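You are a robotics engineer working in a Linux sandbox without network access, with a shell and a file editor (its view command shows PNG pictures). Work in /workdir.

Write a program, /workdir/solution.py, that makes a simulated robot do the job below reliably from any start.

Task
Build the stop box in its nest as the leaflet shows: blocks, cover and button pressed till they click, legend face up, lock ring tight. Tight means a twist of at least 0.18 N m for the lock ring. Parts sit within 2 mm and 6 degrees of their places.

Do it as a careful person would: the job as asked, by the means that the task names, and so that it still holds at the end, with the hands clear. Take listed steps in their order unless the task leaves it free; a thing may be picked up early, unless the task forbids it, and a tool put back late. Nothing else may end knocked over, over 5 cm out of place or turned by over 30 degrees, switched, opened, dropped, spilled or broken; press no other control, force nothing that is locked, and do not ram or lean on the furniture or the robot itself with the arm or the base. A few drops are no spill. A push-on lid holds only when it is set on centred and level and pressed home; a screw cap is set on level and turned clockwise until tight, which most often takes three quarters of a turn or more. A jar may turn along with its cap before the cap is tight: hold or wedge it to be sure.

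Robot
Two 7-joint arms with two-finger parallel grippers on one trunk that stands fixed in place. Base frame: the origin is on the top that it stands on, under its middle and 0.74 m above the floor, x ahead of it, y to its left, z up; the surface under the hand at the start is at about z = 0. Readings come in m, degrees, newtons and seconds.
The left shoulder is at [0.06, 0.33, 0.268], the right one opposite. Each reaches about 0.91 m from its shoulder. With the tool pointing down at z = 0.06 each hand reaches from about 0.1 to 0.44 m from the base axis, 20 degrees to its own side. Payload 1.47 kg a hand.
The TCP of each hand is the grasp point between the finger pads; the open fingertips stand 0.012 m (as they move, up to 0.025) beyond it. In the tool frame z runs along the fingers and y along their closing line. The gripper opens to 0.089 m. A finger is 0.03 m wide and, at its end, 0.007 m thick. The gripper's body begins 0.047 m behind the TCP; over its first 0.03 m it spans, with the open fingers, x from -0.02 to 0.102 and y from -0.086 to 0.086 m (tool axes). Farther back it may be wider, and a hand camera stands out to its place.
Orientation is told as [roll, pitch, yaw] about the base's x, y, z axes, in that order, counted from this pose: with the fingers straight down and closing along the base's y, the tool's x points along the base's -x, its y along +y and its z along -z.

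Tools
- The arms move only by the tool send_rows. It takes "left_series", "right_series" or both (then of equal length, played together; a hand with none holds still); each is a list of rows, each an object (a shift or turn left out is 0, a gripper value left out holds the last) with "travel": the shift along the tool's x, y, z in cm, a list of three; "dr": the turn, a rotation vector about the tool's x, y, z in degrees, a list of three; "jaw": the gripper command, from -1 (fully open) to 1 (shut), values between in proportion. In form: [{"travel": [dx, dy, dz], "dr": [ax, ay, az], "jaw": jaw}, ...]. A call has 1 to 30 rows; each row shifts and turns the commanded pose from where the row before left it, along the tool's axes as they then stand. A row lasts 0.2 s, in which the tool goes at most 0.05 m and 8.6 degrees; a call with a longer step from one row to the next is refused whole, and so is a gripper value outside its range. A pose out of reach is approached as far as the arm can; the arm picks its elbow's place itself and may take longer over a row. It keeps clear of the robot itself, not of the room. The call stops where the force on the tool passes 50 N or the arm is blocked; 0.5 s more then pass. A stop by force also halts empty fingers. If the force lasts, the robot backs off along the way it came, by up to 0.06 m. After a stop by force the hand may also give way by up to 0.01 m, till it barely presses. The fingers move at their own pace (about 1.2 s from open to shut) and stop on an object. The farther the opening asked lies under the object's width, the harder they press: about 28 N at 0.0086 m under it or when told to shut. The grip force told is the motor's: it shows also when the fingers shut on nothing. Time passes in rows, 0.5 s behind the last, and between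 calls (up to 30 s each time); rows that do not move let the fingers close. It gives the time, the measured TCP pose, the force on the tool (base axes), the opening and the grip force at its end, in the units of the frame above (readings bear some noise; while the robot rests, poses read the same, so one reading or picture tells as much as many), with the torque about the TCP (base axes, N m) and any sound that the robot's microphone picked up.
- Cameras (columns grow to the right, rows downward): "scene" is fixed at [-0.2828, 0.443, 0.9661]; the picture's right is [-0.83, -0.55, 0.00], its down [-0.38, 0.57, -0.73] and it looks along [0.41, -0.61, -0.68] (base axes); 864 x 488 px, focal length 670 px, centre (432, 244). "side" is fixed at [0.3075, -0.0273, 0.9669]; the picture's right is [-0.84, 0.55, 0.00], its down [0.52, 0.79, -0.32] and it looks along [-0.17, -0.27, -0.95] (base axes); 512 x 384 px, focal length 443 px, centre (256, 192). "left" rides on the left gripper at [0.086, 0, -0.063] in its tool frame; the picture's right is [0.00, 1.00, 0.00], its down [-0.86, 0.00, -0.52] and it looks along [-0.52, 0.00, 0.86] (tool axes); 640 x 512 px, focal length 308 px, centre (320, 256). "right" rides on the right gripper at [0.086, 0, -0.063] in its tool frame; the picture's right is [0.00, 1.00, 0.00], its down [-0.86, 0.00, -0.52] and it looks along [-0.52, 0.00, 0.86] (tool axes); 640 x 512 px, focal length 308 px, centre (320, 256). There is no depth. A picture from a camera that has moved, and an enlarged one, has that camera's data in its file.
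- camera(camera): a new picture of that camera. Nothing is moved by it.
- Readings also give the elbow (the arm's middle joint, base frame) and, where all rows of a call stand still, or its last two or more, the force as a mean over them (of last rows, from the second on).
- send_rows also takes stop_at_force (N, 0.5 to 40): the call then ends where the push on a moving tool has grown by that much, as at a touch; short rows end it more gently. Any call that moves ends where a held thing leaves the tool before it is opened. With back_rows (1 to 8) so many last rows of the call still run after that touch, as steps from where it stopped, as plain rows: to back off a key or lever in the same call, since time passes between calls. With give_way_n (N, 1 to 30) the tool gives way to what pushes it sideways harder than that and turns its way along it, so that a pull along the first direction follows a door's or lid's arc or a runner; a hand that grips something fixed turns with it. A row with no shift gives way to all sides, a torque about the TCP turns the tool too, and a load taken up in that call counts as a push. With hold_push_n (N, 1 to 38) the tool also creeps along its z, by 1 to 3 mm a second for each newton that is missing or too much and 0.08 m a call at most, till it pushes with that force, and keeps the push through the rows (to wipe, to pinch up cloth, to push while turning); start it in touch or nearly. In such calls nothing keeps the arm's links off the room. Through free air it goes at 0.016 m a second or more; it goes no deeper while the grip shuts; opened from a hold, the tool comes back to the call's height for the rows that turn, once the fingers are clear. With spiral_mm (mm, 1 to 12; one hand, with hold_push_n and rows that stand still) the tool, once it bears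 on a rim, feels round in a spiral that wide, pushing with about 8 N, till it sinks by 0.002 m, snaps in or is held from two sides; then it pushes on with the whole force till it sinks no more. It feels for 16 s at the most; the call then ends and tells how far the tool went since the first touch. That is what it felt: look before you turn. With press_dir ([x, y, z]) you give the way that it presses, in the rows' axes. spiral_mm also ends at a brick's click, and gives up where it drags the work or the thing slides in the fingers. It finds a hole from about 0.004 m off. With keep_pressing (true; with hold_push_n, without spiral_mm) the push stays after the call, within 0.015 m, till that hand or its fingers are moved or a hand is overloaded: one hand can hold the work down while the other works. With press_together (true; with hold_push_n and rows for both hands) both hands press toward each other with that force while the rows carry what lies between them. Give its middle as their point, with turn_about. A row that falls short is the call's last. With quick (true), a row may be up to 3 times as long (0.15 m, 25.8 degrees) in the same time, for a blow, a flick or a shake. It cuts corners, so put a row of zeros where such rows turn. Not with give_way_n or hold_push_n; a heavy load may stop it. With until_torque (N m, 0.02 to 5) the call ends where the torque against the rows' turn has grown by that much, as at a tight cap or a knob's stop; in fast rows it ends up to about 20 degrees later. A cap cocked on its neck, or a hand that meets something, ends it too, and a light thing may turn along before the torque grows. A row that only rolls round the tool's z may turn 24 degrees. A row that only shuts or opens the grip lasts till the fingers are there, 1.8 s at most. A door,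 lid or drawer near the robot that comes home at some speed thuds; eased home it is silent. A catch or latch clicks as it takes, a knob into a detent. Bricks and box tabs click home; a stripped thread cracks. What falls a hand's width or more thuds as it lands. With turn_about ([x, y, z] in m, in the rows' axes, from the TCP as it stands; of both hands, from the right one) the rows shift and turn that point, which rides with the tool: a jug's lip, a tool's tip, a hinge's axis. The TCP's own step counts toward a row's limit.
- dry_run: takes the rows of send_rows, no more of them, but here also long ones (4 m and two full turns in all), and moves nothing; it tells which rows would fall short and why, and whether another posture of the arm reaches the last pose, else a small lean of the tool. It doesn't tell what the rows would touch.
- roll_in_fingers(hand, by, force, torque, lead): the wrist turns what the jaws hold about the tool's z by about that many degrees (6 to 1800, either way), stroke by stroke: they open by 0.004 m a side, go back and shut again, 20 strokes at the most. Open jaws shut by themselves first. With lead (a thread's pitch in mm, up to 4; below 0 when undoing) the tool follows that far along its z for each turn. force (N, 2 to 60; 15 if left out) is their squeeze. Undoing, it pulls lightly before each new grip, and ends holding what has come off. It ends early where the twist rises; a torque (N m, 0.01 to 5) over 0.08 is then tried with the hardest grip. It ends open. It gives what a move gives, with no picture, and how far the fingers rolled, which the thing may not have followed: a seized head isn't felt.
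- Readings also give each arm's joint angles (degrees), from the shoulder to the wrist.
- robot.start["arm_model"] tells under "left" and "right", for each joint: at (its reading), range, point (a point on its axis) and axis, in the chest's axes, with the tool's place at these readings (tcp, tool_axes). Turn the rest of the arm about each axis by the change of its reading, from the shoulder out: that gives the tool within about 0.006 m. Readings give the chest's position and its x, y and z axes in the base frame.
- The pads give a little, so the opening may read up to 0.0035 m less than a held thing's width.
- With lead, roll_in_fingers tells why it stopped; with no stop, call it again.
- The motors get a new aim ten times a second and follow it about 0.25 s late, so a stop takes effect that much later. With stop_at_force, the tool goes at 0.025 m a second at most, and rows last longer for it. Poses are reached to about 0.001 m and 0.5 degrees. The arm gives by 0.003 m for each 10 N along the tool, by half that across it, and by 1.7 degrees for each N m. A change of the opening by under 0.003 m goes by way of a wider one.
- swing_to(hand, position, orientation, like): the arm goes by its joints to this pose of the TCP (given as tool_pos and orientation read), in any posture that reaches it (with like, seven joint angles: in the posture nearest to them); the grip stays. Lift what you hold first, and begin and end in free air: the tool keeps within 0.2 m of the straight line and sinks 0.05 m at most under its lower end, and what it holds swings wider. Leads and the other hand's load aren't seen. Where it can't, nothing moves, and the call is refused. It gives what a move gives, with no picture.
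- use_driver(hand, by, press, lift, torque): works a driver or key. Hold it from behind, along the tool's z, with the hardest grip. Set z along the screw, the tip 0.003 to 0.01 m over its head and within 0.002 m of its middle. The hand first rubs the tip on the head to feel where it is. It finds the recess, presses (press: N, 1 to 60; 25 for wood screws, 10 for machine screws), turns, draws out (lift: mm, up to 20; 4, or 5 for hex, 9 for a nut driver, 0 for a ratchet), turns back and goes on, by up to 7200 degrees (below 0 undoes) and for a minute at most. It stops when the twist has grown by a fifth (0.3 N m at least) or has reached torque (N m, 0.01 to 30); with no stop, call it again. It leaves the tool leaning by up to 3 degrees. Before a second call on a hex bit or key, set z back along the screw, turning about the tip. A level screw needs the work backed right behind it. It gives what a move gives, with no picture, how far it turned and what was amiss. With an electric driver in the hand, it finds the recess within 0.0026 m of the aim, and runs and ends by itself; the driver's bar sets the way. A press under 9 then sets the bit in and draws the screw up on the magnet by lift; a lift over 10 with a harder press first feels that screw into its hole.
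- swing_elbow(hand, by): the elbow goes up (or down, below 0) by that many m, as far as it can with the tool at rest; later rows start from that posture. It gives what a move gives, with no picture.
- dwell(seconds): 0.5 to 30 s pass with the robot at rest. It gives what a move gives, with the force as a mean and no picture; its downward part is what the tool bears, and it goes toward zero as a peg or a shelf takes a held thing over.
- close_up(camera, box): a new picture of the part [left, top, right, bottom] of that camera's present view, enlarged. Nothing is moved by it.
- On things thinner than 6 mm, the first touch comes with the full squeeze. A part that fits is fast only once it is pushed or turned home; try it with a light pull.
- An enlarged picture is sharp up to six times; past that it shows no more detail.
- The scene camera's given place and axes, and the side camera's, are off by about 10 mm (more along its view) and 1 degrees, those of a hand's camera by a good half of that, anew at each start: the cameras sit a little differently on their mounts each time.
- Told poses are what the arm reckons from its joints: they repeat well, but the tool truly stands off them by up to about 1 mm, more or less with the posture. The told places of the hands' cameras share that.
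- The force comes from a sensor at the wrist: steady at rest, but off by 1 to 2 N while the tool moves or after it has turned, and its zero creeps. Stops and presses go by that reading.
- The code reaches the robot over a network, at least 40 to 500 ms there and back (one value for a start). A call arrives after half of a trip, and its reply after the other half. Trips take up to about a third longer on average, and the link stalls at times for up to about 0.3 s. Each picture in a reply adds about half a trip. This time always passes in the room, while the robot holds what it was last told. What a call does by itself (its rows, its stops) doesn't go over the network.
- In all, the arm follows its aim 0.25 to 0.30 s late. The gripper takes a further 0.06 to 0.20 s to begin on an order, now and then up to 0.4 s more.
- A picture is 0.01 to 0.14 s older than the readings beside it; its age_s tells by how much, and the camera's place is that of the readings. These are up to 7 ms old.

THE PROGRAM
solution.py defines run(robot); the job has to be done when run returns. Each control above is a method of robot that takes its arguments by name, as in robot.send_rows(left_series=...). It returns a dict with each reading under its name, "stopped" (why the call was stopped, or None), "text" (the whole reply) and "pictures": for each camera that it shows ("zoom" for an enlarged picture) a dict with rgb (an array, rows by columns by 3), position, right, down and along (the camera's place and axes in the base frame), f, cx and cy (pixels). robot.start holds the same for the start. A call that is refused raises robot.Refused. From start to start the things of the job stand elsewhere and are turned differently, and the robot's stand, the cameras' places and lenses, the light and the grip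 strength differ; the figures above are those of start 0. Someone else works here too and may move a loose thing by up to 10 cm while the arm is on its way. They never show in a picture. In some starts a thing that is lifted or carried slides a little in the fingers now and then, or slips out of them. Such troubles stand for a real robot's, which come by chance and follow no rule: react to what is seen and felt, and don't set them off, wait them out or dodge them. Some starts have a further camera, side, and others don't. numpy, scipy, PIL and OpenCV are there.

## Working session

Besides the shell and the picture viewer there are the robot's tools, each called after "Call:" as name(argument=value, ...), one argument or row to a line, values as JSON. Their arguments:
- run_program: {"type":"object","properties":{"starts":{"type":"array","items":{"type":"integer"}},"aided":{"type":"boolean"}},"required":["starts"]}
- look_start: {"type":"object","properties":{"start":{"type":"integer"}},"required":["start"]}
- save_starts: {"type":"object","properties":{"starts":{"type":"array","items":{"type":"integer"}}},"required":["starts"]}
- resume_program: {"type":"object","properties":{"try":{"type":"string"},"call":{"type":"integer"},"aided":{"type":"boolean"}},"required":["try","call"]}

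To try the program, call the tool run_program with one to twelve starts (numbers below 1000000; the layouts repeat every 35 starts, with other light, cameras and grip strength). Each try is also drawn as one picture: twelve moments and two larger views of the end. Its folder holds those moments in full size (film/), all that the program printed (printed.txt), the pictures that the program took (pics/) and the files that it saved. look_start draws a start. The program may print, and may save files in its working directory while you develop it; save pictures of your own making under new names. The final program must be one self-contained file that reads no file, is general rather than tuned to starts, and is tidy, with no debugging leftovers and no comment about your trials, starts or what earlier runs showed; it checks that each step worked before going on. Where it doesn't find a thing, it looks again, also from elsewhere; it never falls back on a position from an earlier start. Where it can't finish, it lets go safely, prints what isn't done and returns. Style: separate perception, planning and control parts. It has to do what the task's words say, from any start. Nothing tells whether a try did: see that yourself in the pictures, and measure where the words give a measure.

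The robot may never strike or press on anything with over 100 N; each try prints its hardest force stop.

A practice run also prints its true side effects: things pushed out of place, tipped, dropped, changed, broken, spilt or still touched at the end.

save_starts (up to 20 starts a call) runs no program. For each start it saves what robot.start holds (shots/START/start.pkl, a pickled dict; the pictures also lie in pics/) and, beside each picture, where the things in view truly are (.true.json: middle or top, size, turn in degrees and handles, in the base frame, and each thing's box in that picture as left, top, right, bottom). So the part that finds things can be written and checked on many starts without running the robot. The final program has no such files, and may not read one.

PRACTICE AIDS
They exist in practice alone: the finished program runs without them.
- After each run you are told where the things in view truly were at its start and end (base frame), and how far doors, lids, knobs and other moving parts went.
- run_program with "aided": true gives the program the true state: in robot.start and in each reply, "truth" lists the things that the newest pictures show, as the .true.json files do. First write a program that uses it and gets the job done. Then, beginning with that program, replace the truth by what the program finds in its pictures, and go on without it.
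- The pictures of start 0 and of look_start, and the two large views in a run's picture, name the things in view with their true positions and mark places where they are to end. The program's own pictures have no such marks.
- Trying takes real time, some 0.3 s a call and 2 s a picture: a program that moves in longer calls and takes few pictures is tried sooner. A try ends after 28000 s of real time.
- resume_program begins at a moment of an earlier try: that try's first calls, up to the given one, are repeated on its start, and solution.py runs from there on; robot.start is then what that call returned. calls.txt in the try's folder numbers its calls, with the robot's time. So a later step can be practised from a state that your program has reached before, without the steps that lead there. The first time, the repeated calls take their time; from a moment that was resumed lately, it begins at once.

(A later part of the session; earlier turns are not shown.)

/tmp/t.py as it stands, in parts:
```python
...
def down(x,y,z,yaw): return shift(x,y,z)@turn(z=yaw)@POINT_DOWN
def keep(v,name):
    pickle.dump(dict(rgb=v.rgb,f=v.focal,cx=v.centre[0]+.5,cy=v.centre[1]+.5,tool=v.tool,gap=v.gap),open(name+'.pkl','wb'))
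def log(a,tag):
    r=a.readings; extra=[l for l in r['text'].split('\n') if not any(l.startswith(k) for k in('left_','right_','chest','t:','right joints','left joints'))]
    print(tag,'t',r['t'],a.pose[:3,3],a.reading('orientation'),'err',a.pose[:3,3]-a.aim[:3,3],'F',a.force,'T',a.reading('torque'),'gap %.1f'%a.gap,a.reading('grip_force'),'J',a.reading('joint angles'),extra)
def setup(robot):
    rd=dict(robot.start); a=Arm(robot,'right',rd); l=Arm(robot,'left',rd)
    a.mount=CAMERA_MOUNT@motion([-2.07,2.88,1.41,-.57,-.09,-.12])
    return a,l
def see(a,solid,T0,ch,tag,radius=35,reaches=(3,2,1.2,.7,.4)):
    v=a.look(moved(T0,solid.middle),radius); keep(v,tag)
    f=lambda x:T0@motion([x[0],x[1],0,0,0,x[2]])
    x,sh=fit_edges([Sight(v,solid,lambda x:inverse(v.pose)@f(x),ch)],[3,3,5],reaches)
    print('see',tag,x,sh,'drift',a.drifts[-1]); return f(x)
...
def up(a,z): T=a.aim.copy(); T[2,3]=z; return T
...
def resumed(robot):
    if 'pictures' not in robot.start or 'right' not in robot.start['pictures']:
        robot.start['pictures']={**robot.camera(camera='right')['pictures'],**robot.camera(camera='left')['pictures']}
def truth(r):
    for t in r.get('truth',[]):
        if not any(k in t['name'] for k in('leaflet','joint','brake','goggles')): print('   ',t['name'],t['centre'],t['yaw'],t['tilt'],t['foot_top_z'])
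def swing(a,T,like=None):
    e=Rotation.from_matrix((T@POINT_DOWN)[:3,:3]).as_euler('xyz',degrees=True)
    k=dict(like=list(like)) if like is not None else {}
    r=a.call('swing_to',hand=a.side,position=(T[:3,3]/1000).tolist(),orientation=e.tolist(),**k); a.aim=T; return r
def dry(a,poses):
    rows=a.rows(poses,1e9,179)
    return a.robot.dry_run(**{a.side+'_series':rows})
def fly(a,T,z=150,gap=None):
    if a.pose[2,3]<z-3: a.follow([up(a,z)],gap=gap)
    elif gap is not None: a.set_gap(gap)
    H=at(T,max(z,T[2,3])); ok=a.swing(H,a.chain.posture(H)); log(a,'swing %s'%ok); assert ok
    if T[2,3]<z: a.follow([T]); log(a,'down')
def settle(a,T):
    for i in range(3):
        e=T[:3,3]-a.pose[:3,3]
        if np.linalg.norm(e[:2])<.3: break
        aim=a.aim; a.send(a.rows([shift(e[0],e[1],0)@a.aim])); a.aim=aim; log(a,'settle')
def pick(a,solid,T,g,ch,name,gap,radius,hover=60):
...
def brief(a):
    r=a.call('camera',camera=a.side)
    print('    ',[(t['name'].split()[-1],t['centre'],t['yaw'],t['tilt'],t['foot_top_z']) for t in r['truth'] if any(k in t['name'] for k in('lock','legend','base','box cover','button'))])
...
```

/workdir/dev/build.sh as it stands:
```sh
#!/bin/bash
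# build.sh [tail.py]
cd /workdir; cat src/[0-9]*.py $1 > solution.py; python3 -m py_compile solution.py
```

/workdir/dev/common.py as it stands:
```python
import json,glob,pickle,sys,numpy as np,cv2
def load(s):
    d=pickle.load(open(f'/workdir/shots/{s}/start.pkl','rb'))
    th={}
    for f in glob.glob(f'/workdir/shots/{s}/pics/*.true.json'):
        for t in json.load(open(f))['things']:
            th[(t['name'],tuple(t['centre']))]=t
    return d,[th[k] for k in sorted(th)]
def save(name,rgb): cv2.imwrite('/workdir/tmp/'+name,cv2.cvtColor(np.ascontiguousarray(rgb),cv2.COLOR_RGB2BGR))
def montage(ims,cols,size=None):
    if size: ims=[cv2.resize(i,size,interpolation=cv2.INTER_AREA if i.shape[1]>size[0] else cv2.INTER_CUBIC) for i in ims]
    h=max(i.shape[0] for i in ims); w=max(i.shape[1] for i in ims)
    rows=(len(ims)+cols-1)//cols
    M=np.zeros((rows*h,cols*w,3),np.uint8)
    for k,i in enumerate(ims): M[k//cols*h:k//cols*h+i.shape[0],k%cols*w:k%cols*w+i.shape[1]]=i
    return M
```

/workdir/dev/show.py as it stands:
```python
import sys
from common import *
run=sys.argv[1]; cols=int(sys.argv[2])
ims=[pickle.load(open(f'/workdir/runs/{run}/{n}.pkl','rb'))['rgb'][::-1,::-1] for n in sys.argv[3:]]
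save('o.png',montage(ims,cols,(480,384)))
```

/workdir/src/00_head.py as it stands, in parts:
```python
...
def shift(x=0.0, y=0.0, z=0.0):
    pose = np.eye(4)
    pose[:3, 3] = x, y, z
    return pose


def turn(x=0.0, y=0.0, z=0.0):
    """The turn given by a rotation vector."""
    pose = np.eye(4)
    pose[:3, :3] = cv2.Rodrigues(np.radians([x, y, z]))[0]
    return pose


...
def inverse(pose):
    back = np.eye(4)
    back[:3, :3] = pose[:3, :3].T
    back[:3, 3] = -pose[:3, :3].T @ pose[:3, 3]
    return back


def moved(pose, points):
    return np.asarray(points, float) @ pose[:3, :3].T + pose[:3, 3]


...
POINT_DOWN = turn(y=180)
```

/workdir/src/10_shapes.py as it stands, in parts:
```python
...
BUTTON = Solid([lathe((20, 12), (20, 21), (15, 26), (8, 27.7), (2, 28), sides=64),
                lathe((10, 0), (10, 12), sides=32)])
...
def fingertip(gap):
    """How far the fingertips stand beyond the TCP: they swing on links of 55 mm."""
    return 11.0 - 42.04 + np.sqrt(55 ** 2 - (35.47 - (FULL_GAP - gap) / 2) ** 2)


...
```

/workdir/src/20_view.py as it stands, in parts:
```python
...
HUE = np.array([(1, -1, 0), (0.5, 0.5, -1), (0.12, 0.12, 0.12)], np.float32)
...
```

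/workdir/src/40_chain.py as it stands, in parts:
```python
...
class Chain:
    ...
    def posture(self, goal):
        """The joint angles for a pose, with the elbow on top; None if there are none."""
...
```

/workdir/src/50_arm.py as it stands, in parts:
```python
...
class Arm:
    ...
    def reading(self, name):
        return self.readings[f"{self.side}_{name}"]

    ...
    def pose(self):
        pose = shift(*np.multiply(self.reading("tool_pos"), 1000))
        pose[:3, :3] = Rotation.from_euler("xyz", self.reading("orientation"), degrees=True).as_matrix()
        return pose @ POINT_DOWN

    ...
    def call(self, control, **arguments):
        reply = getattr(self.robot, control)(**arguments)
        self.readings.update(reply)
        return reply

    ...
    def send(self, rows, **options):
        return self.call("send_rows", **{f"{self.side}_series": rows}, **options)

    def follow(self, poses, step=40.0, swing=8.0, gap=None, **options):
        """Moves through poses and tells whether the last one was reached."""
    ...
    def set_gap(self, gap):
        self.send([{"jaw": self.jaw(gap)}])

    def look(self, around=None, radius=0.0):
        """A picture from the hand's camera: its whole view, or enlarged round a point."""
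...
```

```bash
cd /workdir; cat runs/014_start0/printed.txt | sed "s/, ('button.*//; s/err \[[^]]*\]//" | cut -c1-300
```

```text
open t 217.7 [ 283.5 -366.8  101.6] [0.2, 0.0, 90.1]  F [-0.2  0.   0. ] T [0.01, -0.03, 0.0] gap 41.6 0.1 J [-9.8, -41.1, 0.6, 173.7, 0.5, 47.6, 80.2] []
start t 224.9 [ 283.6 -365.7  101.6] [0.0, 0.0, -79.0]  F [ 0.1 -0.2 -0.1] T [0.03, 0.01, 0.0] gap 41.6 0.0 J [-9.8, -41.4, 0.9, 173.9, 0.8, 47.5, -110.7] []
shut t 226.1 [ 283.5 -365.7  101.6] [0.0, 0.0, -79.0]  F [-0.4  0.1  0. ] T [0.0, 0.0, 0.0] gap 32.8 7.2 J [-9.7, -41.5, 0.7, 173.9, 0.7, 47.5, -110.6] []
turn t 228.5 [ 282.9 -366.   100.3] [0.0, 0.1, 64.9]  F [-1.1 -0.1  0.1] T [0.08, -0.04, -0.01] gap 32.8 6.7 J [-47.5, -53.3, 46.6, 171.4, 42.4, 59.4, 74.9] []
     [('plate', [0.284, -0.365, 0.064], -90.0, 0, [0.062, 0.065]), ('cover', [0.283, -0.365, 0.06], 90.0, 0, [0.029, 0.09]), ('ring', [0.283, -0.365, 0.078], 144.0, 0, [0.073, 0.083])
back t 232.2 [ 283.3 -365.6  100.4] [-0.2, 0.1, -78.9]  F [-0.1 -0.2  0.2] T [0.03, -0.01, -0.01] gap 42.5 0.0 J [-9.7, -41.1, 0.8, 173.9, 0.8, 47.4, -110.8] []
11.749365329742432
shut t 233.1 [ 283.6 -366.4  100.6] [-0.2, 0.1, -78.9]  F [-0.6 -0.3  0.1] T [0.0, -0.01, 0.02] gap 32.8 5.6 J [-9.9, -40.9, 0.8, 173.8, 0.8, 47.3, -110.9] []
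turn t 235.5 [ 283.5 -365.8   99.5] [-0.1, 0.0, 64.7]  F [-0.9  0.4  0.1] T [0.03, -0.03, -0.01] gap 32.8 5.8 J [-47.5, -53.1, 46.7, 171.5, 42.7, 59.1, 75.0] []
     [('plate', [0.284, -0.365, 0.064], -90.0, 0, [0.062, 0.065]), ('cover', [0.283, -0.365, 0.06], 90.0, 0, [0.029, 0.09]), ('ring', [0.283, -0.365, 0.077], -71.0, 0, [0.072, 0.082])
back t 239.0 [ 283.7 -365.9   99.8] [-0.1, 0.0, -78.9]  F [-0.1  0.  -0.1] T [0.01, -0.01, -0.02] gap 42.5 0.0 J [-9.3, -40.9, 0.3, 174.0, 0.2, 47.1, -110.4] []
19.612983226776123
shut t 240.2 [ 283.8 -365.8   99.8] [-0.1, 0.0, -79.0]  F [-0.2 -0.1  0.4] T [0.0, -0.04, 0.0] gap 32.8 5.8 J [-9.3, -40.9, 0.4, 174.0, 0.3, 47.1, -110.3] []
turn t 242.6 [ 283.2 -365.8   99. ] [0.1, 0.2, 64.6]  F [-2.2 -1.8  0.9] T [0.06, 0.11, 0.05] gap 32.8 5.4 J [-47.5, -52.8, 46.8, 171.4, 42.5, 58.9, 75.2] []
     [('plate', [0.284, -0.365, 0.064], -90.0, 0, [0.062, 0.065]), ('cover', [0.283, -0.365, 0.06], 90.0, 0, [0.029, 0.09]), ('ring', [0.283, -0.365, 0.076], 74.0, 0, [0.071, 0.081])
back t 246.2 [ 283.2 -366.    99.1] [-0.1, 0.0, -78.8]  F [0.1 0.  0.1] T [0.0, 0.02, 0.01] gap 42.5 0.0 J [-9.7, -40.9, 0.8, 174.1, 0.7, 46.9, -110.7] []
28.389677047729492
shut t 247.2 [ 283.2 -366.    99.1] [-0.1, 0.0, -78.8]  F [0.2 0.2 0.3] T [-0.04, -0.02, 0.02] gap 32.8 5.5 J [-9.7, -40.9, 0.8, 174.1, 0.7, 46.9, -110.8] []
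turn t 251.8 [ 283.2 -365.9   98.8] [-0.1, 0.1, 65.1]  F [ 0.2 -0.2  0.2] T [0.07, 0.08, 0.0] gap 32.8 5.2 J [-47.4, -52.9, 46.7, 171.5, 42.6, 58.8, 74.7] []
     [('plate', [0.283, -0.365, 0.064], -90.0, 0, [0.062, 0.065]), ('cover', [0.283, -0.365, 0.06], 90.0, 0, [0.029, 0.09]), ('ring', [0.283, -0.365, 0.075], -141.0, 0, [0.07, 0.08])
back t 255.5 [ 283.4 -365.9   99.1] [0.0, 0.2, -78.8]  F [0.1 0.2 0. ] T [-0.03, 0.02, 0.0] gap 42.5 0.1 J [-9.8, -40.9, 0.7, 174.1, 0.9, 46.9, -111.1] []
39.526597023010254
shut t 256.7 [ 283.4 -365.9   99.2] [0.0, 0.2, -78.9]  F [-0.2  0.1  0.3] T [-0.02, 0.03, 0.01] gap 32.8 7.9 J [-9.8, -40.9, 0.8, 174.1, 0.9, 46.9, -111.0] []
turn t 260.9 [ 283.4 -366.3   98.7] [0.0, -0.1, 65.0]  F [-0.7  0.   0. ] T [0.04, 0.04, 0.02] gap 32.8 7.6 J [-47.6, -52.6, 46.5, 171.5, 42.5, 58.7, 74.7] []
     [('plate', [0.284, -0.366, 0.064], -90.0, 0, [0.062, 0.065]), ('cover', [0.283, -0.365, 0.06], 90.0, 0, [0.029, 0.09]), ('ring', [0.283, -0.365, 0.075], 3.0, 0, [0.07, 0.08])
back t 264.5 [ 283.6 -365.9   99.2] [-0.1, 0.1, -78.8]  F [-0.2  0.  -0.1] T [0.01, -0.02, 0.0] gap 42.5 0.1 J [-9.8, -40.8, 0.9, 174.0, 0.9, 46.9, -110.9] []
51.10329246520996
shut t 265.7 [ 283.5 -365.8   99.1] [-0.1, 0.1, -78.9]  F [ 0.3 -0.3  0.2] T [0.06, 0.02, 0.0] gap 32.8 6.2 J [-9.9, -40.8, 0.9, 174.0, 0.9, 46.9, -110.9] []
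turn t 270.3 [ 283.4 -365.8   98.9] [-0.1, 0.0, 64.9]  F [-0.3  0.2 -0.1] T [0.03, 0.02, 0.01] gap 32.8 5.9 J [-47.2, -52.7, 46.5, 171.5, 42.4, 58.6, 75.0] []
     [('plate', [0.283, -0.365, 0.064], -90.0, 0, [0.062, 0.065]), ('cover', [0.283, -0.365, 0.06], 90.0, 0, [0.029, 0.09]), ('ring', [0.283, -0.365, 0.074], 147.0, 0, [0.069, 0.079])
back t 273.9 [ 283.5 -365.4   98.9] [-0.1, 0.0, -78.8]  F [-0.1  0.4 -0.1] T [-0.04, -0.01, -0.01] gap 42.5 0.1 J [-10.0, -40.9, 1.3, 174.1, 1.1, 46.8, -110.9] []
61.75873613357544
shut t 275.1 [ 283.4 -365.4   98.8] [-0.1, 0.0, -78.9]  F [ 0.1  0.1 -0.2] T [0.01, 0.0, 0.01] gap 32.8 5.7 J [-10.0, -40.9, 1.3, 174.1, 1.1, 46.8, -110.9] []
turn t 277.9 [ 283.7 -366.    97.9] [0.2, 0.0, 64.9]  F [-1.6  0.6  0.2] T [0.04, 0.01, 0.03] gap 32.8 6.2 J [-47.9, -52.3, 47.0, 171.3, 42.7, 58.7, 74.8] []
     [('plate', [0.284, -0.365, 0.064], -90.0, 0, [0.062, 0.065]), ('cover', [0.283, -0.365, 0.06], 90.0, 0, [0.029, 0.09]), ('ring', [0.283, -0.365, 0.073], -68.0, 0, [0.068, 0.078])
back t 281.4 [ 283.6 -365.9   98. ] [-0.1, 0.0, -78.7]  F [-0.1  0.2  0.2] T [-0.04, -0.01, 0.01] gap 42.5 0.1 J [-9.3, -40.6, 0.3, 174.1, 0.2, 46.6, -110.6] []
69.31131315231323
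shut t 282.6 [ 283.7 -365.9   98. ] [-0.1, 0.0, -78.8]  F [ 0.1  0.4 -0.1] T [-0.08, -0.01, 0.01] gap 32.8 5.7 J [-9.3, -40.6, 0.4, 174.1, 0.3, 46.6, -110.5] []
turn t 285.4 [ 283.1 -365.9   96.9] [0.0, 0.1, 64.7]  F [-1.1 -0.8  1.3] T [0.06, -0.1, 0.03] gap 32.8 5.3 J [-47.5, -52.5, 47.0, 171.6, 42.8, 58.4, 75.1] []
     [('plate', [0.284, -0.365, 0.064], -90.0, 0, [0.062, 0.065]), ('cover', [0.283, -0.365, 0.06], 90.0, 0, [0.029, 0.09]), ('ring', [0.283, -0.365, 0.072], 76.0, 0, [0.067, 0.077])
back t 288.9 [ 283.5 -365.9   97.1] [0.0, 0.0, -78.7]  F [-0.2 -0.4  0.1] T [0.04, -0.04, 0.01] gap 42.5 0.0 J [-10.1, -40.5, 1.2, 174.3, 1.1, 46.3, -111.2] []
78.19598388671875
shut t 290.6 [ 283.5 -365.8   97.1] [0.0, 0.0, -79.0]  F [-0.1  0.   0.5] T [-0.01, -0.02, 0.0] gap 32.8 7.9 J [-10.1, -40.5, 1.3, 174.3, 1.2, 46.3, -111.0] []
turn t 293.0 [ 283.  -365.9   96.3] [0.0, -0.2, 64.8]  F [-2.4  2.   1.9] T [0.14, 0.02, 0.04] gap 32.8 8.1 J [-47.4, -52.2, 46.8, 171.8, 43.0, 58.1, 74.7] []
     [('plate', [0.284, -0.365, 0.064], -90.0, 0, [0.062, 0.065]), ('cover', [0.283, -0.365, 0.06], 90.0, 0, [0.029, 0.09]), ('ring', [0.283, -0.365, 0.071], -140.0, 0, [0.066, 0.076])
back t 296.5 [ 283.4 -366.1   96.5] [0.0, 0.0, -78.8]  F [-0.1 -0.1  0. ] T [0.01, -0.01, 0.0] gap 42.5 0.0 J [-10.2, -40.3, 1.4, 174.3, 1.3, 46.1, -111.2] []
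87.90633082389832
```

```bash
cd /workdir/dev; tail -2 ../runs/014_start0/calls.txt; cat > e5.py <<'E'
import time
def run(robot):
    resumed(robot); a,l=setup(robot)
    for i in range(3):
        a.set_gap(30); log(a,'shut')
        r=a.send([{'dr':[0,0,24],'travel':[0,0,.01]}]*7,until_torque=0.08); log(a,'turn'); brief(a)
        a.set_gap(42); log(a,'open'); brief(a)
        if 'torque' in r['text'].split('chest axes')[-1] or r['stopped']: break
        a.send([{'dr':[0,0,-24]}]*7); log(a,'back')
    H=down(283.5,-366.1,95.5,150); a.aim=a.pose; a.follow([H]); a.swing(H,a.chain.posture(H)); log(a,'start')
    a.set_gap(0); log(a,'shut')
    for i in range(14):
        r=a.send([{'dr':[0,0,2]}]*1+[{}]); log(a,'step')
        if 'pop' in r['text'] or 'crack' in r['text'] or a.reading('torque')[2]>.8: break
    brief(a)
    a.set_gap(42); log(a,'open'); brief(a)
E
cat exp_common.py e5.py > /tmp/t.py; ./build.sh /tmp/t.py
```

```text
225 294.1 s camera
226 296.5 s send_rows
```

Call:
resume_program(
  try="014_start0",
  call=226,
  aided=true,
)

```text
start 0: the program ran to its end; ended at 327 s after 33 calls; force stops 0; side effects: none; picture: runs/015_start0/film.png
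truly, at the start (base frame, m): cable gland middle [0.176, -0.045, 0.01], turned -157.0 degrees; legend plate middle [0.308, -0.06, 0.018], turned -90.0 degrees; stop box cover middle [0.198, -0.572, 0.031], turned 65.0 degrees; lock ring middle [0.346, -0.152, 0.005], turned 32.0 degrees; mushroom button middle [0.166, -0.233, 0.014], turned 140.0 degrees; red contact block middle [0.219, -0.1, 0.022], turned 74.0 degrees; green contact block middle [0.384, -0.247, 0.022], turned 71.0 degrees; red contact block middle [0.422, -0.38, 0.022], turned -62.0 degrees; leaflet middle [0.571, -0.2, 0.133], turned -89.0 degrees; stop box base middle [0.283, -0.365, 0.021], turned -90.0 degrees; worn brake disc middle [0.233, 0.09, 0.008], turned -80.0 degrees; leaflet middle [0.572, 0.295, 0.133], turned -90.0 degrees
truly, at the end (base frame, m): cable gland middle [0.283, -0.41, 0.025], turned -91.0 degrees; legend plate middle [0.283, -0.365, 0.064], turned -91.0 degrees; stop box cover middle [0.283, -0.365, 0.06], turned 89.0 degrees; lock ring middle [0.283, -0.365, 0.07], turned -12.0 degrees; mushroom button middle [0.166, -0.233, 0.014], turned 140.0 degrees; stop box base middle [0.283, -0.365, 0.021], turned -91.0 degrees; joint cover middle [0.273, 0.225, 0.083], turned -90.0 degrees; leaflet middle [0.572, 0.295, 0.133], turned -90.0 degrees; leaflet middle [0.571, -0.2, 0.133], turned -89.0 degrees; worn brake disc middle [0.233, 0.09, 0.008], turned -80.0 degrees
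.7 -366.    95.9] [0.1, 0.0, 140.3] err [0.2 0.1 0.4] F [0.5 0.5 0.1] T [-0.07, 0.1, 0.23] gap 32.8 27.8 J [-10.9, -40.3, 2.4, 174.4, 2.1, 45.9, 29.1] []
step t 317.8 [ 283.7 -366.    95.9] [0.1, 0.0, 138.6] err [0.2 0.1 0.4] F [0.3 0.2 0.4] T [-0.05, 0.08, 0.28] gap 32.8 27.6 J [-11.2, -40.3, 2.9, 174.4, 2.5, 46.0, 30.6] []
step t 318.8 [ 283.7 -366.    95.9] [0.1, 0.1, 136.4] err [0.2 0.1 0.4] F [0.  0.1 0.3] T [-0.07, 0.03, 0.32] gap 32.8 27.7 J [-11.6, -40.4, 3.4, 174.4, 2.9, 46.0, 32.5] []
step t 319.8 [ 283.6 -366.    95.9] [0.1, 0.1, 134.5] err [0.1 0.1 0.4] F [0.3 0.3 0.1] T [-0.09, 0.07, 0.31] gap 32.8 28.7 J [-12.0, -40.4, 3.8, 174.4, 3.3, 46.0, 34.2] []
step t 320.8 [ 283.6 -365.9   95.9] [0.1, 0.1, 132.6] err [0.1 0.2 0.4] F [0.3 0.5 0.1] T [-0.08, 0.07, 0.32] gap 32.8 27.9 J [-12.3, -40.4, 4.3, 174.4, 3.7, 46.0, 35.8] []
step t 321.7 [ 283.5 -365.9   95.9] [0.1, 0.1, 130.4] err [0.  0.2 0.4] F [0.2 0.4 0.3] T [-0.09, 0.05, 0.32] gap 32.8 27.8 J [-12.7, -40.4, 4.8, 174.4, 4.1, 46.0, 37.7] []
step t 322.7 [ 283.5 -365.9   95.8] [0.1, 0.1, 128.4] err [0.  0.2 0.3] F [0.  0.6 0.1] T [-0.09, 0.02, 0.25] gap 32.8 27.9 J [-13.0, -40.4, 5.2, 174.4, 4.5, 46.1, 39.4] []
step t 323.7 [ 283.5 -365.9   95.8] [0.1, 0.1, 126.6] err [0.  0.2 0.3] F [0.2 0.  0. ] T [-0.01, 0.05, 0.26] gap 32.8 28.1 J [-13.3, -40.5, 5.6, 174.4, 4.9, 46.1, 41.0] []
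step t 324.7 [ 283.5 -365.9   95.8] [0.1, 0.1, 124.5] err [0.  0.2 0.3] F [0.  0.3 0.2] T [-0.07, 0.03, 0.29] gap 32.8 27.9 J [-13.7, -40.5, 6.1, 174.4, 5.3, 46.1, 42.8] []
step t 325.7 [ 283.4 -365.8   95.8] [0.1, 0.1, 122.5] err [-0.1  0.3  0.3] F [0.1 0.4 0.2] T [-0.05, 0.08, 0.31] gap 32.8 27.8 J [-14.0, -40.5, 6.6, 174.4, 5.7, 46.1, 44.5] []
     [('plate', [0.283, -0.365, 0.064], -91.0, 0, [0.062, 0.065]), ('cover', [0.283, -0.365, 0.06], 89.0, 0, [0.029, 0.09]), ('ring', [0.283, -0.365, 0.07], -12.0, 0, [0.065, 0.075]), ('button', [0.166, -0.233, 0.014], 140.0, 0, [0.0, 0.028]), ('base', [0.283, -0.365, 0.021], -91.0, 0, [0.006, 0.036])]
open t 327.2 [ 283.4 -365.8   95.8] [0.1, 0.1, 121.9] err [-0.1  0.3  0.3] F [ 0.3  0.4 -0.3] T [-0.05, 0.02, 0.01] gap 41.6 0.1 J [-14.1, -40.5, 6.7, 174.4, 5.8, 46.1, 45.0] []
     [('plate', [0.283, -0.365, 0.064], -91.0, 0, [0.062, 0.065]), ('cover', [0.283, -0.365, 0.06], 89.0, 0, [0.029, 0.09]), ('ring', [0.283, -0.365, 0.07], -12.0, 0, [0.065, 0.075]), ('button', [0.166, -0.233, 0.014], 140.0, 0, [0.0, 0.028]), ('base', [0.283, -0.365, 0.021], -91.0, 0, [0.006, 0.036])]
```

```bash
cd /workdir; cat runs/015_start0/printed.txt | sed "s/, ('button.*//; s/err \[[^]]*\]//; s/J \[[^]]*\]//" | cut -c1-300;  cat runs/015_start0/calls.txt | tail -32
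```

```text
shut t 297.6 [ 283.5 -366.    96.5] [0.0, 0.0, -78.9]  F [0.1 0.1 0.1] T [-0.02, 0.0, 0.02] gap 32.8 7.7  []
turn t 300.0 [ 283.3 -365.9   95.5] [0.1, -0.1, 112.8]  F [-0.1  0.8  0.1] T [-0.03, -0.04, 0.0] gap 32.8 7.8  []
     [('plate', [0.284, -0.365, 0.064], -90.0, 0, [0.062, 0.065]), ('cover', [0.283, -0.365, 0.06], 90.0, 0, [0.029, 0.09]), ('ring', [0.283, -0.365, 0.07], 53.0, 0, [0.065, 0.076])
open t 301.3 [ 283.4 -365.9   95.4] [0.1, -0.1, 112.8]  F [0.  0.3 0. ] T [-0.05, 0.0, -0.01] gap 42.5 0.0  []
     [('plate', [0.284, -0.365, 0.064], -90.0, 0, [0.062, 0.065]), ('cover', [0.283, -0.365, 0.06], 90.0, 0, [0.029, 0.09]), ('ring', [0.283, -0.365, 0.07], 53.0, 0, [0.065, 0.075])
back t 303.4 [ 283.6 -366.1   95.2] [0.0, -0.1, -78.6]  F [-0.3 -0.4  0.3] T [0.07, -0.05, 0.01] gap 42.5 0.0  []
shut t 304.6 [ 283.6 -366.    95.2] [0.0, -0.1, -79.1]  F [-0.3 -0.1  0.3] T [0.02, -0.03, 0.03] gap 32.8 5.6  []
turn t 306.1 [ 283.1 -365.7   95.2] [0.0, -0.1, -167.6]  F [0.7 0.7 0.9] T [-0.08, 0.06, -0.07] gap 32.8 7.1  ['stopped in row 5 (right hand): the torque grew by the amount asked; the commanded pose is now the measured one']
     [('plate', [0.283, -0.365, 0.064], -89.0, 0, [0.062, 0.065]), ('cover', [0.283, -0.365, 0.06], 91.0, 0, [0.029, 0.09]), ('ring', [0.283, -0.365, 0.07], -1.0, 0, [0.065, 0.075])
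open t 307.2 [ 283.  -365.7   95. ] [0.0, -0.1, -167.6]  F [0.4 0.6 0.1] T [-0.09, 0.05, 0.01] gap 42.5 0.1  []
     [('plate', [0.283, -0.365, 0.064], -89.0, 0, [0.062, 0.065]), ('cover', [0.283, -0.365, 0.06], 91.0, 0, [0.029, 0.09]), ('ring', [0.283, -0.365, 0.07], -1.0, 0, [0.065, 0.075])
start t 310.5 [ 283.3 -366.4   95.6] [0.0, 0.0, 149.9]  F [ 0.3  0.7 -0.1] T [-0.1, 0.04, 0.01] gap 42.5 0.1  []
shut t 311.9 [ 283.5 -366.4   95.9] [0.0, 0.0, 149.9]  F [0.7 1.2 0.4] T [-0.12, -0.02, 0.01] gap 32.8 28.2  []
step t 312.9 [ 283.7 -366.    95.9] [0.0, 0.0, 148.3]  F [1.2 0.9 0.5] T [-0.1, 0.1, 0.15] gap 32.8 27.7  []
step t 313.8 [ 283.8 -366.    95.9] [0.0, 0.0, 146.3]  F [0.6 0.6 0.1] T [-0.09, 0.05, 0.17] gap 32.8 27.9  []
step t 314.8 [ 283.8 -366.    95.9] [0.1, 0.0, 144.4]  F [0.4 0.4 0. ] T [-0.09, 0.05, 0.22] gap 32.8 27.7  []
step t 315.8 [ 283.7 -366.    95.9] [0.1, 0.0, 142.5]  F [0.5 0.7 0.5] T [-0.14, 0.09, 0.23] gap 32.8 27.9  []
step t 316.8 [ 283.7 -366.    95.9] [0.1, 0.0, 140.3]  F [0.5 0.5 0.1] T [-0.07, 0.1, 0.23] gap 32.8 27.8  []
step t 317.8 [ 283.7 -366.    95.9] [0.1, 0.0, 138.6]  F [0.3 0.2 0.4] T [-0.05, 0.08, 0.28] gap 32.8 27.6  []
step t 318.8 [ 283.7 -366.    95.9] [0.1, 0.1, 136.4]  F [0.  0.1 0.3] T [-0.07, 0.03, 0.32] gap 32.8 27.7  []
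step t 319.8 [ 283.6 -366.    95.9] [0.1, 0.1, 134.5]  F [0.3 0.3 0.1] T [-0.09, 0.07, 0.31] gap 32.8 28.7  []
step t 320.8 [ 283.6 -365.9   95.9] [0.1, 0.1, 132.6]  F [0.3 0.5 0.1] T [-0.08, 0.07, 0.32] gap 32.8 27.9  []
step t 321.7 [ 283.5 -365.9   95.9] [0.1, 0.1, 130.4]  F [0.2 0.4 0.3] T [-0.09, 0.05, 0.32] gap 32.8 27.8  []
step t 322.7 [ 283.5 -365.9   95.8] [0.1, 0.1, 128.4]  F [0.  0.6 0.1] T [-0.09, 0.02, 0.25] gap 32.8 27.9  []
step t 323.7 [ 283.5 -365.9   95.8] [0.1, 0.1, 126.6]  F [0.2 0.  0. ] T [-0.01, 0.05, 0.26] gap 32.8 28.1  []
step t 324.7 [ 283.5 -365.9   95.8] [0.1, 0.1, 124.5]  F [0.  0.3 0.2] T [-0.07, 0.03, 0.29] gap 32.8 27.9  []
step t 325.7 [ 283.4 -365.8   95.8] [0.1, 0.1, 122.5]  F [0.1 0.4 0.2] T [-0.05, 0.08, 0.31] gap 32.8 27.8  []
     [('plate', [0.283, -0.365, 0.064], -91.0, 0, [0.062, 0.065]), ('cover', [0.283, -0.365, 0.06], 89.0, 0, [0.029, 0.09]), ('ring', [0.283, -0.365, 0.07], -12.0, 0, [0.065, 0.075])
open t 327.2 [ 283.4 -365.8   95.8] [0.1, 0.1, 121.9]  F [ 0.3  0.4 -0.3] T [-0.05, 0.02, 0.01] gap 41.6 0.1  []
     [('plate', [0.283, -0.365, 0.064], -91.0, 0, [0.062, 0.065]), ('cover', [0.283, -0.365, 0.06], 89.0, 0, [0.029, 0.09]), ('ring', [0.283, -0.365, 0.07], -12.0, 0, [0.065, 0.075])
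228 296.6 s camera
229 297.6 s send_rows
230 300.0 s send_rows
231 300.1 s camera
232 301.3 s send_rows
233 301.4 s camera
234 303.4 s send_rows
235 304.6 s send_rows
236 306.1 s send_rows
237 306.2 s camera
238 307.2 s send_rows
239 307.3 s camera
240 309.1 s send_rows
241 310.5 s swing_to
242 311.9 s send_rows
243 312.9 s send_rows
244 313.8 s send_rows
245 314.8 s send_rows
246 315.8 s send_rows
247 316.8 s send_rows
248 317.8 s send_rows
249 318.8 s send_rows
250 319.8 s send_rows
251 320.8 s send_rows
252 321.7 s send_rows
253 322.7 s send_rows
254 323.7 s send_rows
255 324.7 s send_rows
256 325.7 s send_rows
257 325.7 s camera
258 327.2 s send_rows
259 327.2 s camera
```

```bash
cd /workdir/dev; cat > e6.py <<'E'
def run(robot):
    resumed(robot); a,l=setup(robot)
    T=shift(166,-233,0)@turn(z=42)
    tilt=20
    g=shift(0,0,16.5)@turn(y=tilt)@turn(z=180)@shift(0,0,1+fingertip(40)-10)@POINT_DOWN
    hover=T@g@shift(z=-60)
    a.follow([up(a,150)],gap=70)
    H=T@g@shift(z=-110); print(a.chain.posture(H)); print(a.swing(H,a.chain.posture(H))); log(a,'swing')
    print(dry(a,[T@g])['text'])
    a.follow([hover]); log(a,'hover')
    T=see(a,BUTTON,T,HUE,'button',30)
    a.follow([T@g@shift(z=-20),T@g],step=10); log(a,'at')
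    a.set_gap(0); log(a,'shut')
    G=inverse(a.pose)@T
    a.follow([shift(20,20,50)@a.aim],step=15); log(a,'lift'); brief(a)
    keep(a.look(moved(a.pose@G,BUTTON.middle),30),'tilted')
    S=shift(300,-220,0)@turn(z=25); P=S@inverse(G)
    H=shift(z=60)@P; a.swing(H,a.chain.posture(H)); log(a,'swing')
    a.follow([shift(z=6)@P],step=15); a.follow([shift(z=-3)@P],step=2,stop_at_force=3); log(a,'touch')
    a.set_gap(60); a.follow([shift(z=60)@a.aim]); brief(a)
    G=pick(a,BUTTON,S@turn(z=90),shift(0,0,9+1+fingertip(40))@POINT_DOWN,HUE,'button',65,30)
    goal=shift(283.5,-366.1,77)@turn(z=90); T=goal@inverse(G); print('goal',T[:3,3])
    fly(a,shift(z=35)@T,160); keep(a.look(moved(goal,(0,0,25)),35),'button_above')
    a.follow([shift(z=17)@T],step=10); log(a,'above'); settle(a,shift(z=17)@T); keep(a.look(moved(goal,(0,0,15)),35),'button_above2')
    a.follow([shift(z=-6)@T],step=2,stop_at_force=3); log(a,'touch'); brief(a)
    for f in (6,10,15,20,30):
        r=a.send([{}]*4,hold_push_n=f); a.aim=a.pose; log(a,'push%d'%f); brief(a)
        if 'snap' in r['text']: break
    r=a.send([{}]*4,hold_push_n=3); a.aim=a.pose; log(a,'ease')
    a.set_gap(60); log(a,'open')
    a.follow([shift(z=70)@a.aim],step=15); log(a,'lift'); truth(a.call('camera',camera='right'))
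    keep(a.look(moved(goal,(0,0,0)),60),'button_on')
E
cat exp_common.py e6.py > /tmp/t.py; ./build.sh /tmp/t.py
```

```text
(no output)
```

Call:
resume_program(
  try="015_start0",
  call=258,
  aided=true,
)

```text
start 0: the program ran to its end; ended at 372 s after 49 calls; force stops 0; side effects: none; picture: runs/016_start0/film.png
truly, at the start (base frame, m): cable gland middle [0.176, -0.045, 0.01], turned -157.0 degrees; legend plate middle [0.308, -0.06, 0.018], turned -90.0 degrees; stop box cover middle [0.198, -0.572, 0.031], turned 65.0 degrees; lock ring middle [0.346, -0.152, 0.005], turned 32.0 degrees; mushroom button middle [0.166, -0.233, 0.014], turned 140.0 degrees; red contact block middle [0.219, -0.1, 0.022], turned 74.0 degrees; green contact block middle [0.384, -0.247, 0.022], turned 71.0 degrees; red contact block middle [0.422, -0.38, 0.022], turned -62.0 degrees; leaflet middle [0.571, -0.2, 0.133], turned -89.0 degrees; stop box base middle [0.283, -0.365, 0.021], turned -90.0 degrees; worn brake disc middle [0.233, 0.09, 0.008], turned -80.0 degrees; leaflet middle [0.572, 0.295, 0.133], turned -90.0 degrees
truly, at the end (base frame, m): cable gland middle [0.283, -0.41, 0.025], turned -90.0 degrees; legend plate middle [0.284, -0.366, 0.063], turned -91.0 degrees; stop box cover middle [0.284, -0.366, 0.06], turned 90.0 degrees; lock ring middle [0.284, -0.366, 0.07], turned -11.0 degrees; mushroom button middle [0.284, -0.366, 0.092], turned 99.0 degrees; stop box base middle [0.283, -0.365, 0.021], turned -90.0 degrees; joint cover middle [0.273, 0.225, 0.083], turned -90.0 degrees; leaflet middle [0.572, 0.295, 0.133], turned -90.0 degrees; leaflet middle [0.571, -0.2, 0.133], turned -89.0 degrees; worn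 brake disc middle [0.233, 0.09, 0.008], turned -80.0 degrees
.0, 0, [0.065, 0.075]), ('button', [0.284, -0.366, 0.103], 99.0, 0, [0.089, 0.117]), ('base', [0.283, -0.365, 0.021], -91.0, 0, [0.006, 0.036])]
push6 t 364.8 [ 284.2 -366.1  121.8] [0.2, 0.0, 90.3] err [0. 0. 0.] F [-3.2  1.4  6. ] T [0.1, 0.11, 0.01] gap 39.2 27.4 J [-8.8, -44.5, -0.4, 171.6, -0.3, 53.0, 80.8] []
     [('plate', [0.284, -0.365, 0.064], -91.0, 0, [0.062, 0.065]), ('cover', [0.283, -0.365, 0.06], 90.0, 0, [0.029, 0.09]), ('ring', [0.283, -0.365, 0.07], -12.0, 0, [0.065, 0.075]), ('button', [0.284, -0.366, 0.102], 99.0, 0, [0.088, 0.116]), ('base', [0.283, -0.365, 0.021], -90.0, 0, [0.006, 0.036])]
push10 t 366.4 [ 284.1 -366.8  117.1] [0.2, 0.0, 90.3] err [0. 0. 0.] F [-1.   0.9 -1. ] T [0.03, -0.01, 0.01] gap 39.2 27.1 J [-8.9, -43.8, -0.4, 172.1, -0.4, 51.8, 80.8] []
     [('plate', [0.284, -0.366, 0.064], -90.0, 0, [0.062, 0.066]), ('cover', [0.284, -0.366, 0.06], 90.0, 0, [0.029, 0.091]), ('ring', [0.284, -0.366, 0.07], -11.0, 0, [0.065, 0.076]), ('button', [0.284, -0.366, 0.098], 99.0, 0, [0.084, 0.112]), ('base', [0.283, -0.365, 0.021], -90.0, 0, [0.006, 0.037])]
push15 t 367.9 [ 284.2 -365.9  111.3] [0.2, 0.0, 90.3] err [0. 0. 0.] F [-5.9  4.1 12.9] T [0.08, 0.25, -0.02] gap 39.2 26.8 J [-8.9, -42.7, -0.2, 172.7, -0.3, 50.3, 80.8] ['heard: snap, pop']
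     [('plate', [0.284, -0.366, 0.063], -90.0, 0, [0.062, 0.065]), ('cover', [0.284, -0.366, 0.059], 90.0, 0, [0.029, 0.09]), ('ring', [0.284, -0.366, 0.07], -11.0, 0, [0.065, 0.075]), ('button', [0.284, -0.366, 0.092], 99.0, 0, [0.078, 0.106]), ('base', [0.283, -0.365, 0.021], -90.0, 0, [0.006, 0.036])]
ease t 369.3 [ 284.  -365.8  111.4] [0.2, 0.1, 90.2] err [0. 0. 0.] F [-1.5  0.6  0.6] T [0.04, 0.02, -0.01] gap 39.2 27.3 J [-8.9, -42.9, -0.2, 172.7, -0.3, 50.3, 80.9] []
open t 370.5 [ 284.7 -366.9  110.3] [0.2, 0.1, 90.3] err [ 0.7 -1.1 -1.1] F [-0.2  0.  -0.3] T [0.02, -0.02, 0.0] gap 59.9 0.0 J [-9.1, -42.5, -0.2, 172.7, -0.4, 49.9, 80.7] []
lift t 372.1 [ 283.9 -366.7  181.1] [0.1, 0.1, 90.2] err [-0.1 -0.9 -0.3] F [-0.1  0.1 -0.1] T [0.0, -0.01, 0.0] gap 59.9 0.0 J [-9.3, -50.8, 0.1, 164.3, 0.0, 66.5, 80.6] []
    cable gland [0.283, -0.41, 0.025] -90.0 2 [0.014, 0.036]
    legend plate [0.284, -0.366, 0.063] -91.0 0 [0.062, 0.065]
    stop box cover [0.284, -0.366, 0.06] 90.0 0 [0.029, 0.09]
    lock ring [0.284, -0.366, 0.07] -11.0 0 [0.065, 0.075]
    mushroom button [0.284, -0.366, 0.092] 99.0 0 [0.078, 0.106]
    stop box base [0.283, -0.365, 0.021] -90.0 0 [0.006, 0.036]
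```

```bash
cd /workdir; cat runs/016_start0/printed.txt | sed "s/err \[[^]]*\]//; s/J \[[^]]*\]//; s/('plate[^)]*), //; s/('ring[^)]*), //;" | cut -c1-300; cd dev; python3 show.py 016_start0 3 tilted button button_held button_above button_above2 button_on
```

```text
[ 42.27 -33.54  -0.03 161.7    0.07  71.84   0.22]
True
swing t 330.2 [ 197.2 -204.4  133.1] [0.1, -19.9, -137.7]  F [0.3 0.9 0.2] T [-0.12, 0.03, 0.02] gap 69.7 0.1  []
every row is in reach
hover t 331.2 [ 184.8 -215.8   85.9] [0.0, -20.0, -137.9]  F [0.6 1.  0.5] T [-0.1, 0.05, 0.01] gap 70.0 0.2  []
see button [-1.11 -1.2  -0.48] [np.float64(0.87248322147651)] drift [-0.61  0.43  0.2 ]
at t 333.6 [ 169.6 -231.7   29.4] [0.0, -20.1, -138.4]  F [0.3 1.  0.4] T [-0.11, 0.03, 0.03] gap 69.7 0.1  []
shut t 335.2 [ 169.6 -231.8   29.5] [0.0, -20.0, -138.4]  F [0.3 0.7 0.8] T [-0.11, 0.04, 0.03] gap 39.2 27.5  []
lift t 336.6 [ 189.6 -211.4   80. ] [0.0, -20.0, -138.4]  F [ 0.2  1.  -0.2] T [-0.12, 0.02, 0.03] gap 39.2 28.3  []
     [('cover', [0.283, -0.365, 0.06], 89.0, 0, [0.029, 0.09]), ('button', [0.187, -0.213, 0.065], 140.0, 0, [0.051, 0.079]), ('base', [0.283, -0.365, 0.021], -91.0, 0, [0.006, 0.036])]
swing t 338.6 [ 303.9 -218.4   89.7] [0.1, -20.2, -154.9]  F [0.4 0.5 0.1] T [-0.05, 0.05, 0.01] gap 39.2 27.7  []
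touch t 342.5 [ 304.6 -217.9   29.7] [0.0, -19.9, -154.8]  F [0.1 0.1 0.4] T [0.01, 0.02, 0.01] gap 39.2 28.0  ["stopped in row 5 (right hand): the force on the tool changed by as much as was asked; the commanded pose now lies on the row's line, as far along as the tool got"]
     [('cover', [0.283, -0.365, 0.06], 89.0, 0, [0.029, 0.09]), ('button', [0.301, -0.219, 0.014], 124.0, 0, [0.0, 0.028]), ('base', [0.283, -0.365, 0.021], -91.0, 0, [0.006, 0.036])]
swing True t 348.5 [ 300.3 -220.   150.2] [0.1, -0.2, 114.9]  F [ 0.2  0.  -0.4] T [0.01, 0.03, 0.0] gap 64.8 0.1  []
down t 349.4 [ 300.1 -220.5   93.1] [0.2, -0.2, 115.0]  F [-0.1 -0.2 -0.3] T [0.04, -0.01, 0.0] gap 64.8 0.0  []
see button [ 0.45 -2.11 -0.13] [np.float64(0.9928571428571429)] drift [-0.58  0.78 -0.26]
at t 351.6 [ 302.1 -218.9   32.7] [0.2, -0.3, 115.0]  F [-0.3 -0.2 -0.4] T [0.04, -0.04, 0.0] gap 64.8 0.0  []
shut t 353.6 [ 301.9 -218.6   33.4] [0.1, 0.1, 115.0]  F [-0.2 -0.2  0.3] T [0.04, 0.01, 0.0] gap 39.2 26.7  []
lift t 354.9 [ 301.9 -218.6   83.7] [0.0, 0.2, 115.0]  F [-0.6 -0.2 -0.3] T [0.03, -0.08, 0.01] gap 39.2 27.6  []
inhand [-0.6  -0.07 -0.62] [np.float64(0.9747899159663865)]
goal [ 283.64 -366.68  109.78]
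swing True t 357.5 [ 284.2 -366.7  160.5] [0.0, 0.1, 90.1]  F [-0.1 -0.2 -0.6] T [0.05, 0.0, 0.0] gap 39.2 27.7  []
down t 358.3 [ 283.9 -366.9  145.1] [0.0, 0.1, 90.2]  F [-0.1 -0.6 -0.3] T [0.11, -0.02, 0.0] gap 39.2 27.4  []
above t 359.3 [ 283.8 -366.4  127.7] [0.1, 0.1, 90.3]  F [ 0.  -0.7 -0.5] T [0.12, 0.01, 0.01] gap 39.2 27.5  []
settle t 360.1 [ 283.8 -366.4  127.4] [0.1, 0.1, 90.3]  F [ 0.  -0.7 -0.3] T [0.11, 0.01, 0.01] gap 39.2 27.2  []
settle t 360.9 [ 282.9 -367.1  127.2] [0.0, 0.1, 90.2]  F [-0.2 -0.3 -0.3] T [0.06, -0.03, 0.01] gap 39.2 27.4  []
settle t 361.7 [ 283.8 -366.4  127. ] [0.1, 0.1, 90.3]  F [ 0.  -0.5 -0.5] T [0.09, 0.01, -0.01] gap 39.2 27.4  []
touch t 363.3 [ 284.  -366.5  122.5] [0.1, 0.1, 90.3]  F [-0.8  0.5  0.7] T [0.03, -0.01, 0.0] gap 39.2 27.1  ["stopped in row 5 (right hand): the force on the tool changed by as much as was asked; the commanded pose now lies on the row's line, as far along as the tool got"]
     [('cover', [0.283, -0.365, 0.06], 89.0, 0, [0.029, 0.09]), ('button', [0.284, -0.366, 0.103], 99.0, 0, [0.089, 0.117]), ('base', [0.283, -0.365, 0.021], -91.0, 0, [0.006, 0.036])]
push6 t 364.8 [ 284.2 -366.1  121.8] [0.2, 0.0, 90.3]  F [-3.2  1.4  6. ] T [0.1, 0.11, 0.01] gap 39.2 27.4  []
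     [('cover', [0.283, -0.365, 0.06], 90.0, 0, [0.029, 0.09]), ('button', [0.284, -0.366, 0.102], 99.0, 0, [0.088, 0.116]), ('base', [0.283, -0.365, 0.021], -90.0, 0, [0.006, 0.036])]
push10 t 366.4 [ 284.1 -366.8  117.1] [0.2, 0.0, 90.3]  F [-1.   0.9 -1. ] T [0.03, -0.01, 0.01] gap 39.2 27.1  []
     [('cover', [0.284, -0.366, 0.06], 90.0, 0, [0.029, 0.091]), ('button', [0.284, -0.366, 0.098], 99.0, 0, [0.084, 0.112]), ('base', [0.283, -0.365, 0.021], -90.0, 0, [0.006, 0.037])]
push15 t 367.9 [ 284.2 -365.9  111.3] [0.2, 0.0, 90.3]  F [-5.9  4.1 12.9] T [0.08, 0.25, -0.02] gap 39.2 26.8  ['heard: snap, pop']
     [('cover', [0.284, -0.366, 0.059], 90.0, 0, [0.029, 0.09]), ('button', [0.284, -0.366, 0.092], 99.0, 0, [0.078, 0.106]), ('base', [0.283, -0.365, 0.021], -90.0, 0, [0.006, 0.036])]
ease t 369.3 [ 284.  -365.8  111.4] [0.2, 0.1, 90.2]  F [-1.5  0.6  0.6] T [0.04, 0.02, -0.01] gap 39.2 27.3  []
open t 370.5 [ 284.7 -366.9  110.3] [0.2, 0.1, 90.3]  F [-0.2  0.  -0.3] T [0.02, -0.02, 0.0] gap 59.9 0.0  []
lift t 372.1 [ 283.9 -366.7  181.1] [0.1, 0.1, 90.2]  F [-0.1  0.1 -0.1] T [0.0, -0.01, 0.0] gap 59.9 0.0  []
    cable gland [0.283, -0.41, 0.025] -90.0 2 [0.014, 0.036]
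    legend plate [0.284, -0.366, 0.063] -91.0 0 [0.062, 0.065]
    stop box cover [0.284, -0.366, 0.06] 90.0 0 [0.029, 0.09]
    lock ring [0.284, -0.366, 0.07] -11.0 0 [0.065, 0.075]
    mushroom button [0.284, -0.366, 0.092] 99.0 0 [0.078, 0.106]
    stop box base [0.283, -0.365, 0.021] -90.0 0 [0.006, 0.036]
```

View /workdir/tmp/o.png

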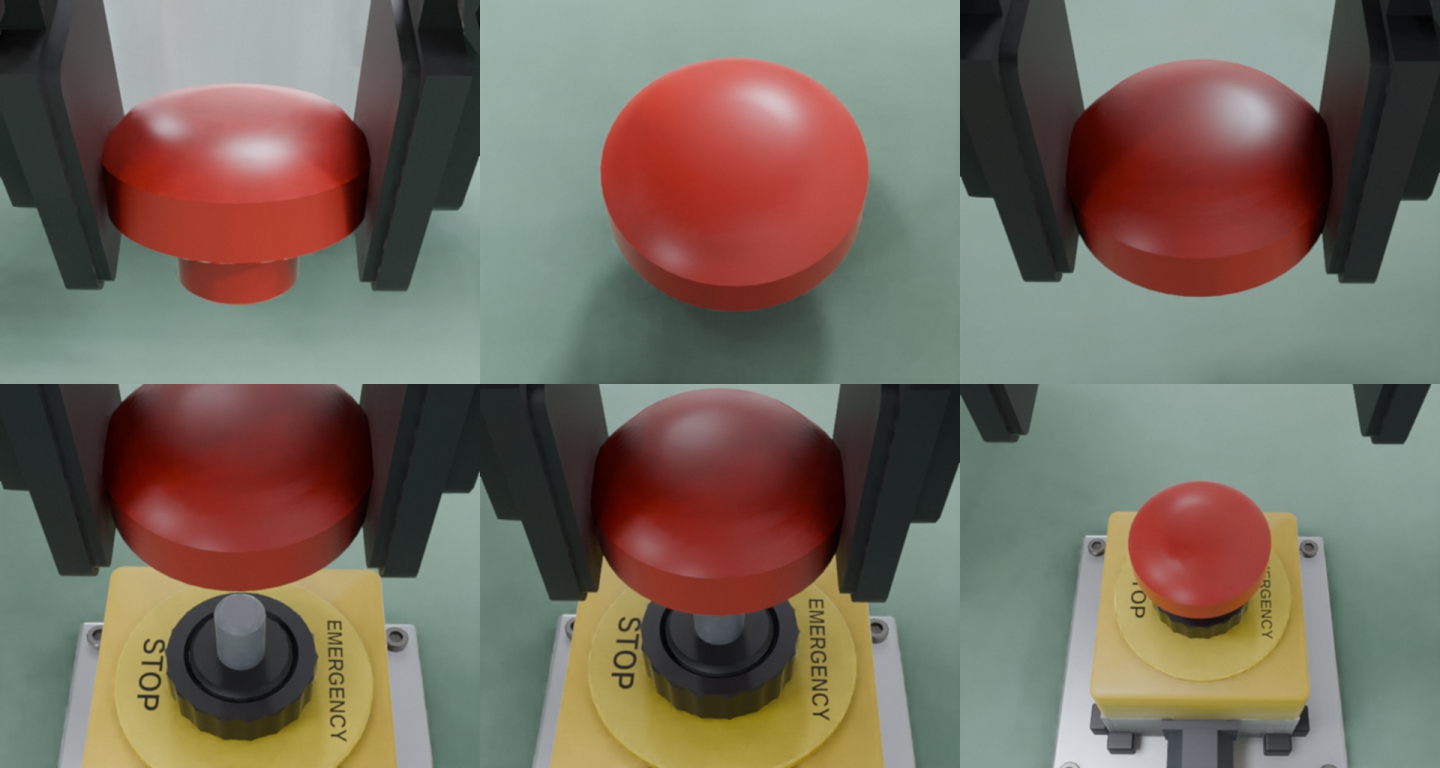

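```bash
cd /workdir/dev; tail -22 ../runs/016_start0/calls.txt | tr '\n' ';'; cat > e7.py <<'E'
def run(robot):
    resumed(robot); a,l=setup(robot)
    T=down(283.5,-366.1,106+25,90)
    fly(a,shift(z=8)@T,160,gap=0)
    a.follow([shift(z=-4)@T],step=1,stop_at_force=1.5); log(a,'touch'); brief(a)
    for f in (3,6,10,15,20,30):
        r=a.send([{}]*4,hold_push_n=f); a.aim=a.pose; log(a,'push%d'%f); brief(a)
    a.follow([shift(z=50)@a.aim]); log(a,'lift'); brief(a)
    # light pull on the button
    T=down(283.5,-366.1,78+33,90)
    fly(a,T,160,gap=60); a.set_gap(0); log(a,'shut'); brief(a)
    for i in range(6):
        a.follow([shift(z=1)@a.aim]); log(a,'pull'); brief(a)
    a.follow([shift(z=-6)@a.aim],step=1,stop_at_force=3); log(a,'down'); brief(a)
E
cat exp_common.py e7.py > /tmp/t.py; ./build.sh /tmp/t.py
```

```text
286 356.1 s send_rows;287 357.5 s swing_to;288 358.3 s send_rows;289 358.3 s close_up;290 359.3 s send_rows;291 360.1 s send_rows;292 360.9 s send_rows;293 361.7 s send_rows;294 361.8 s close_up;295 363.3 s send_rows;296 363.4 s camera;297 364.8 s send_rows;298 364.9 s camera;299 366.4 s send_rows;300 366.4 s camera;301 367.9 s send_rows;302 367.9 s camera;303 369.3 s send_rows;304 370.5 s send_rows;305 372.1 s send_rows;306 372.1 s camera;307 372.2 s close_up;
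```

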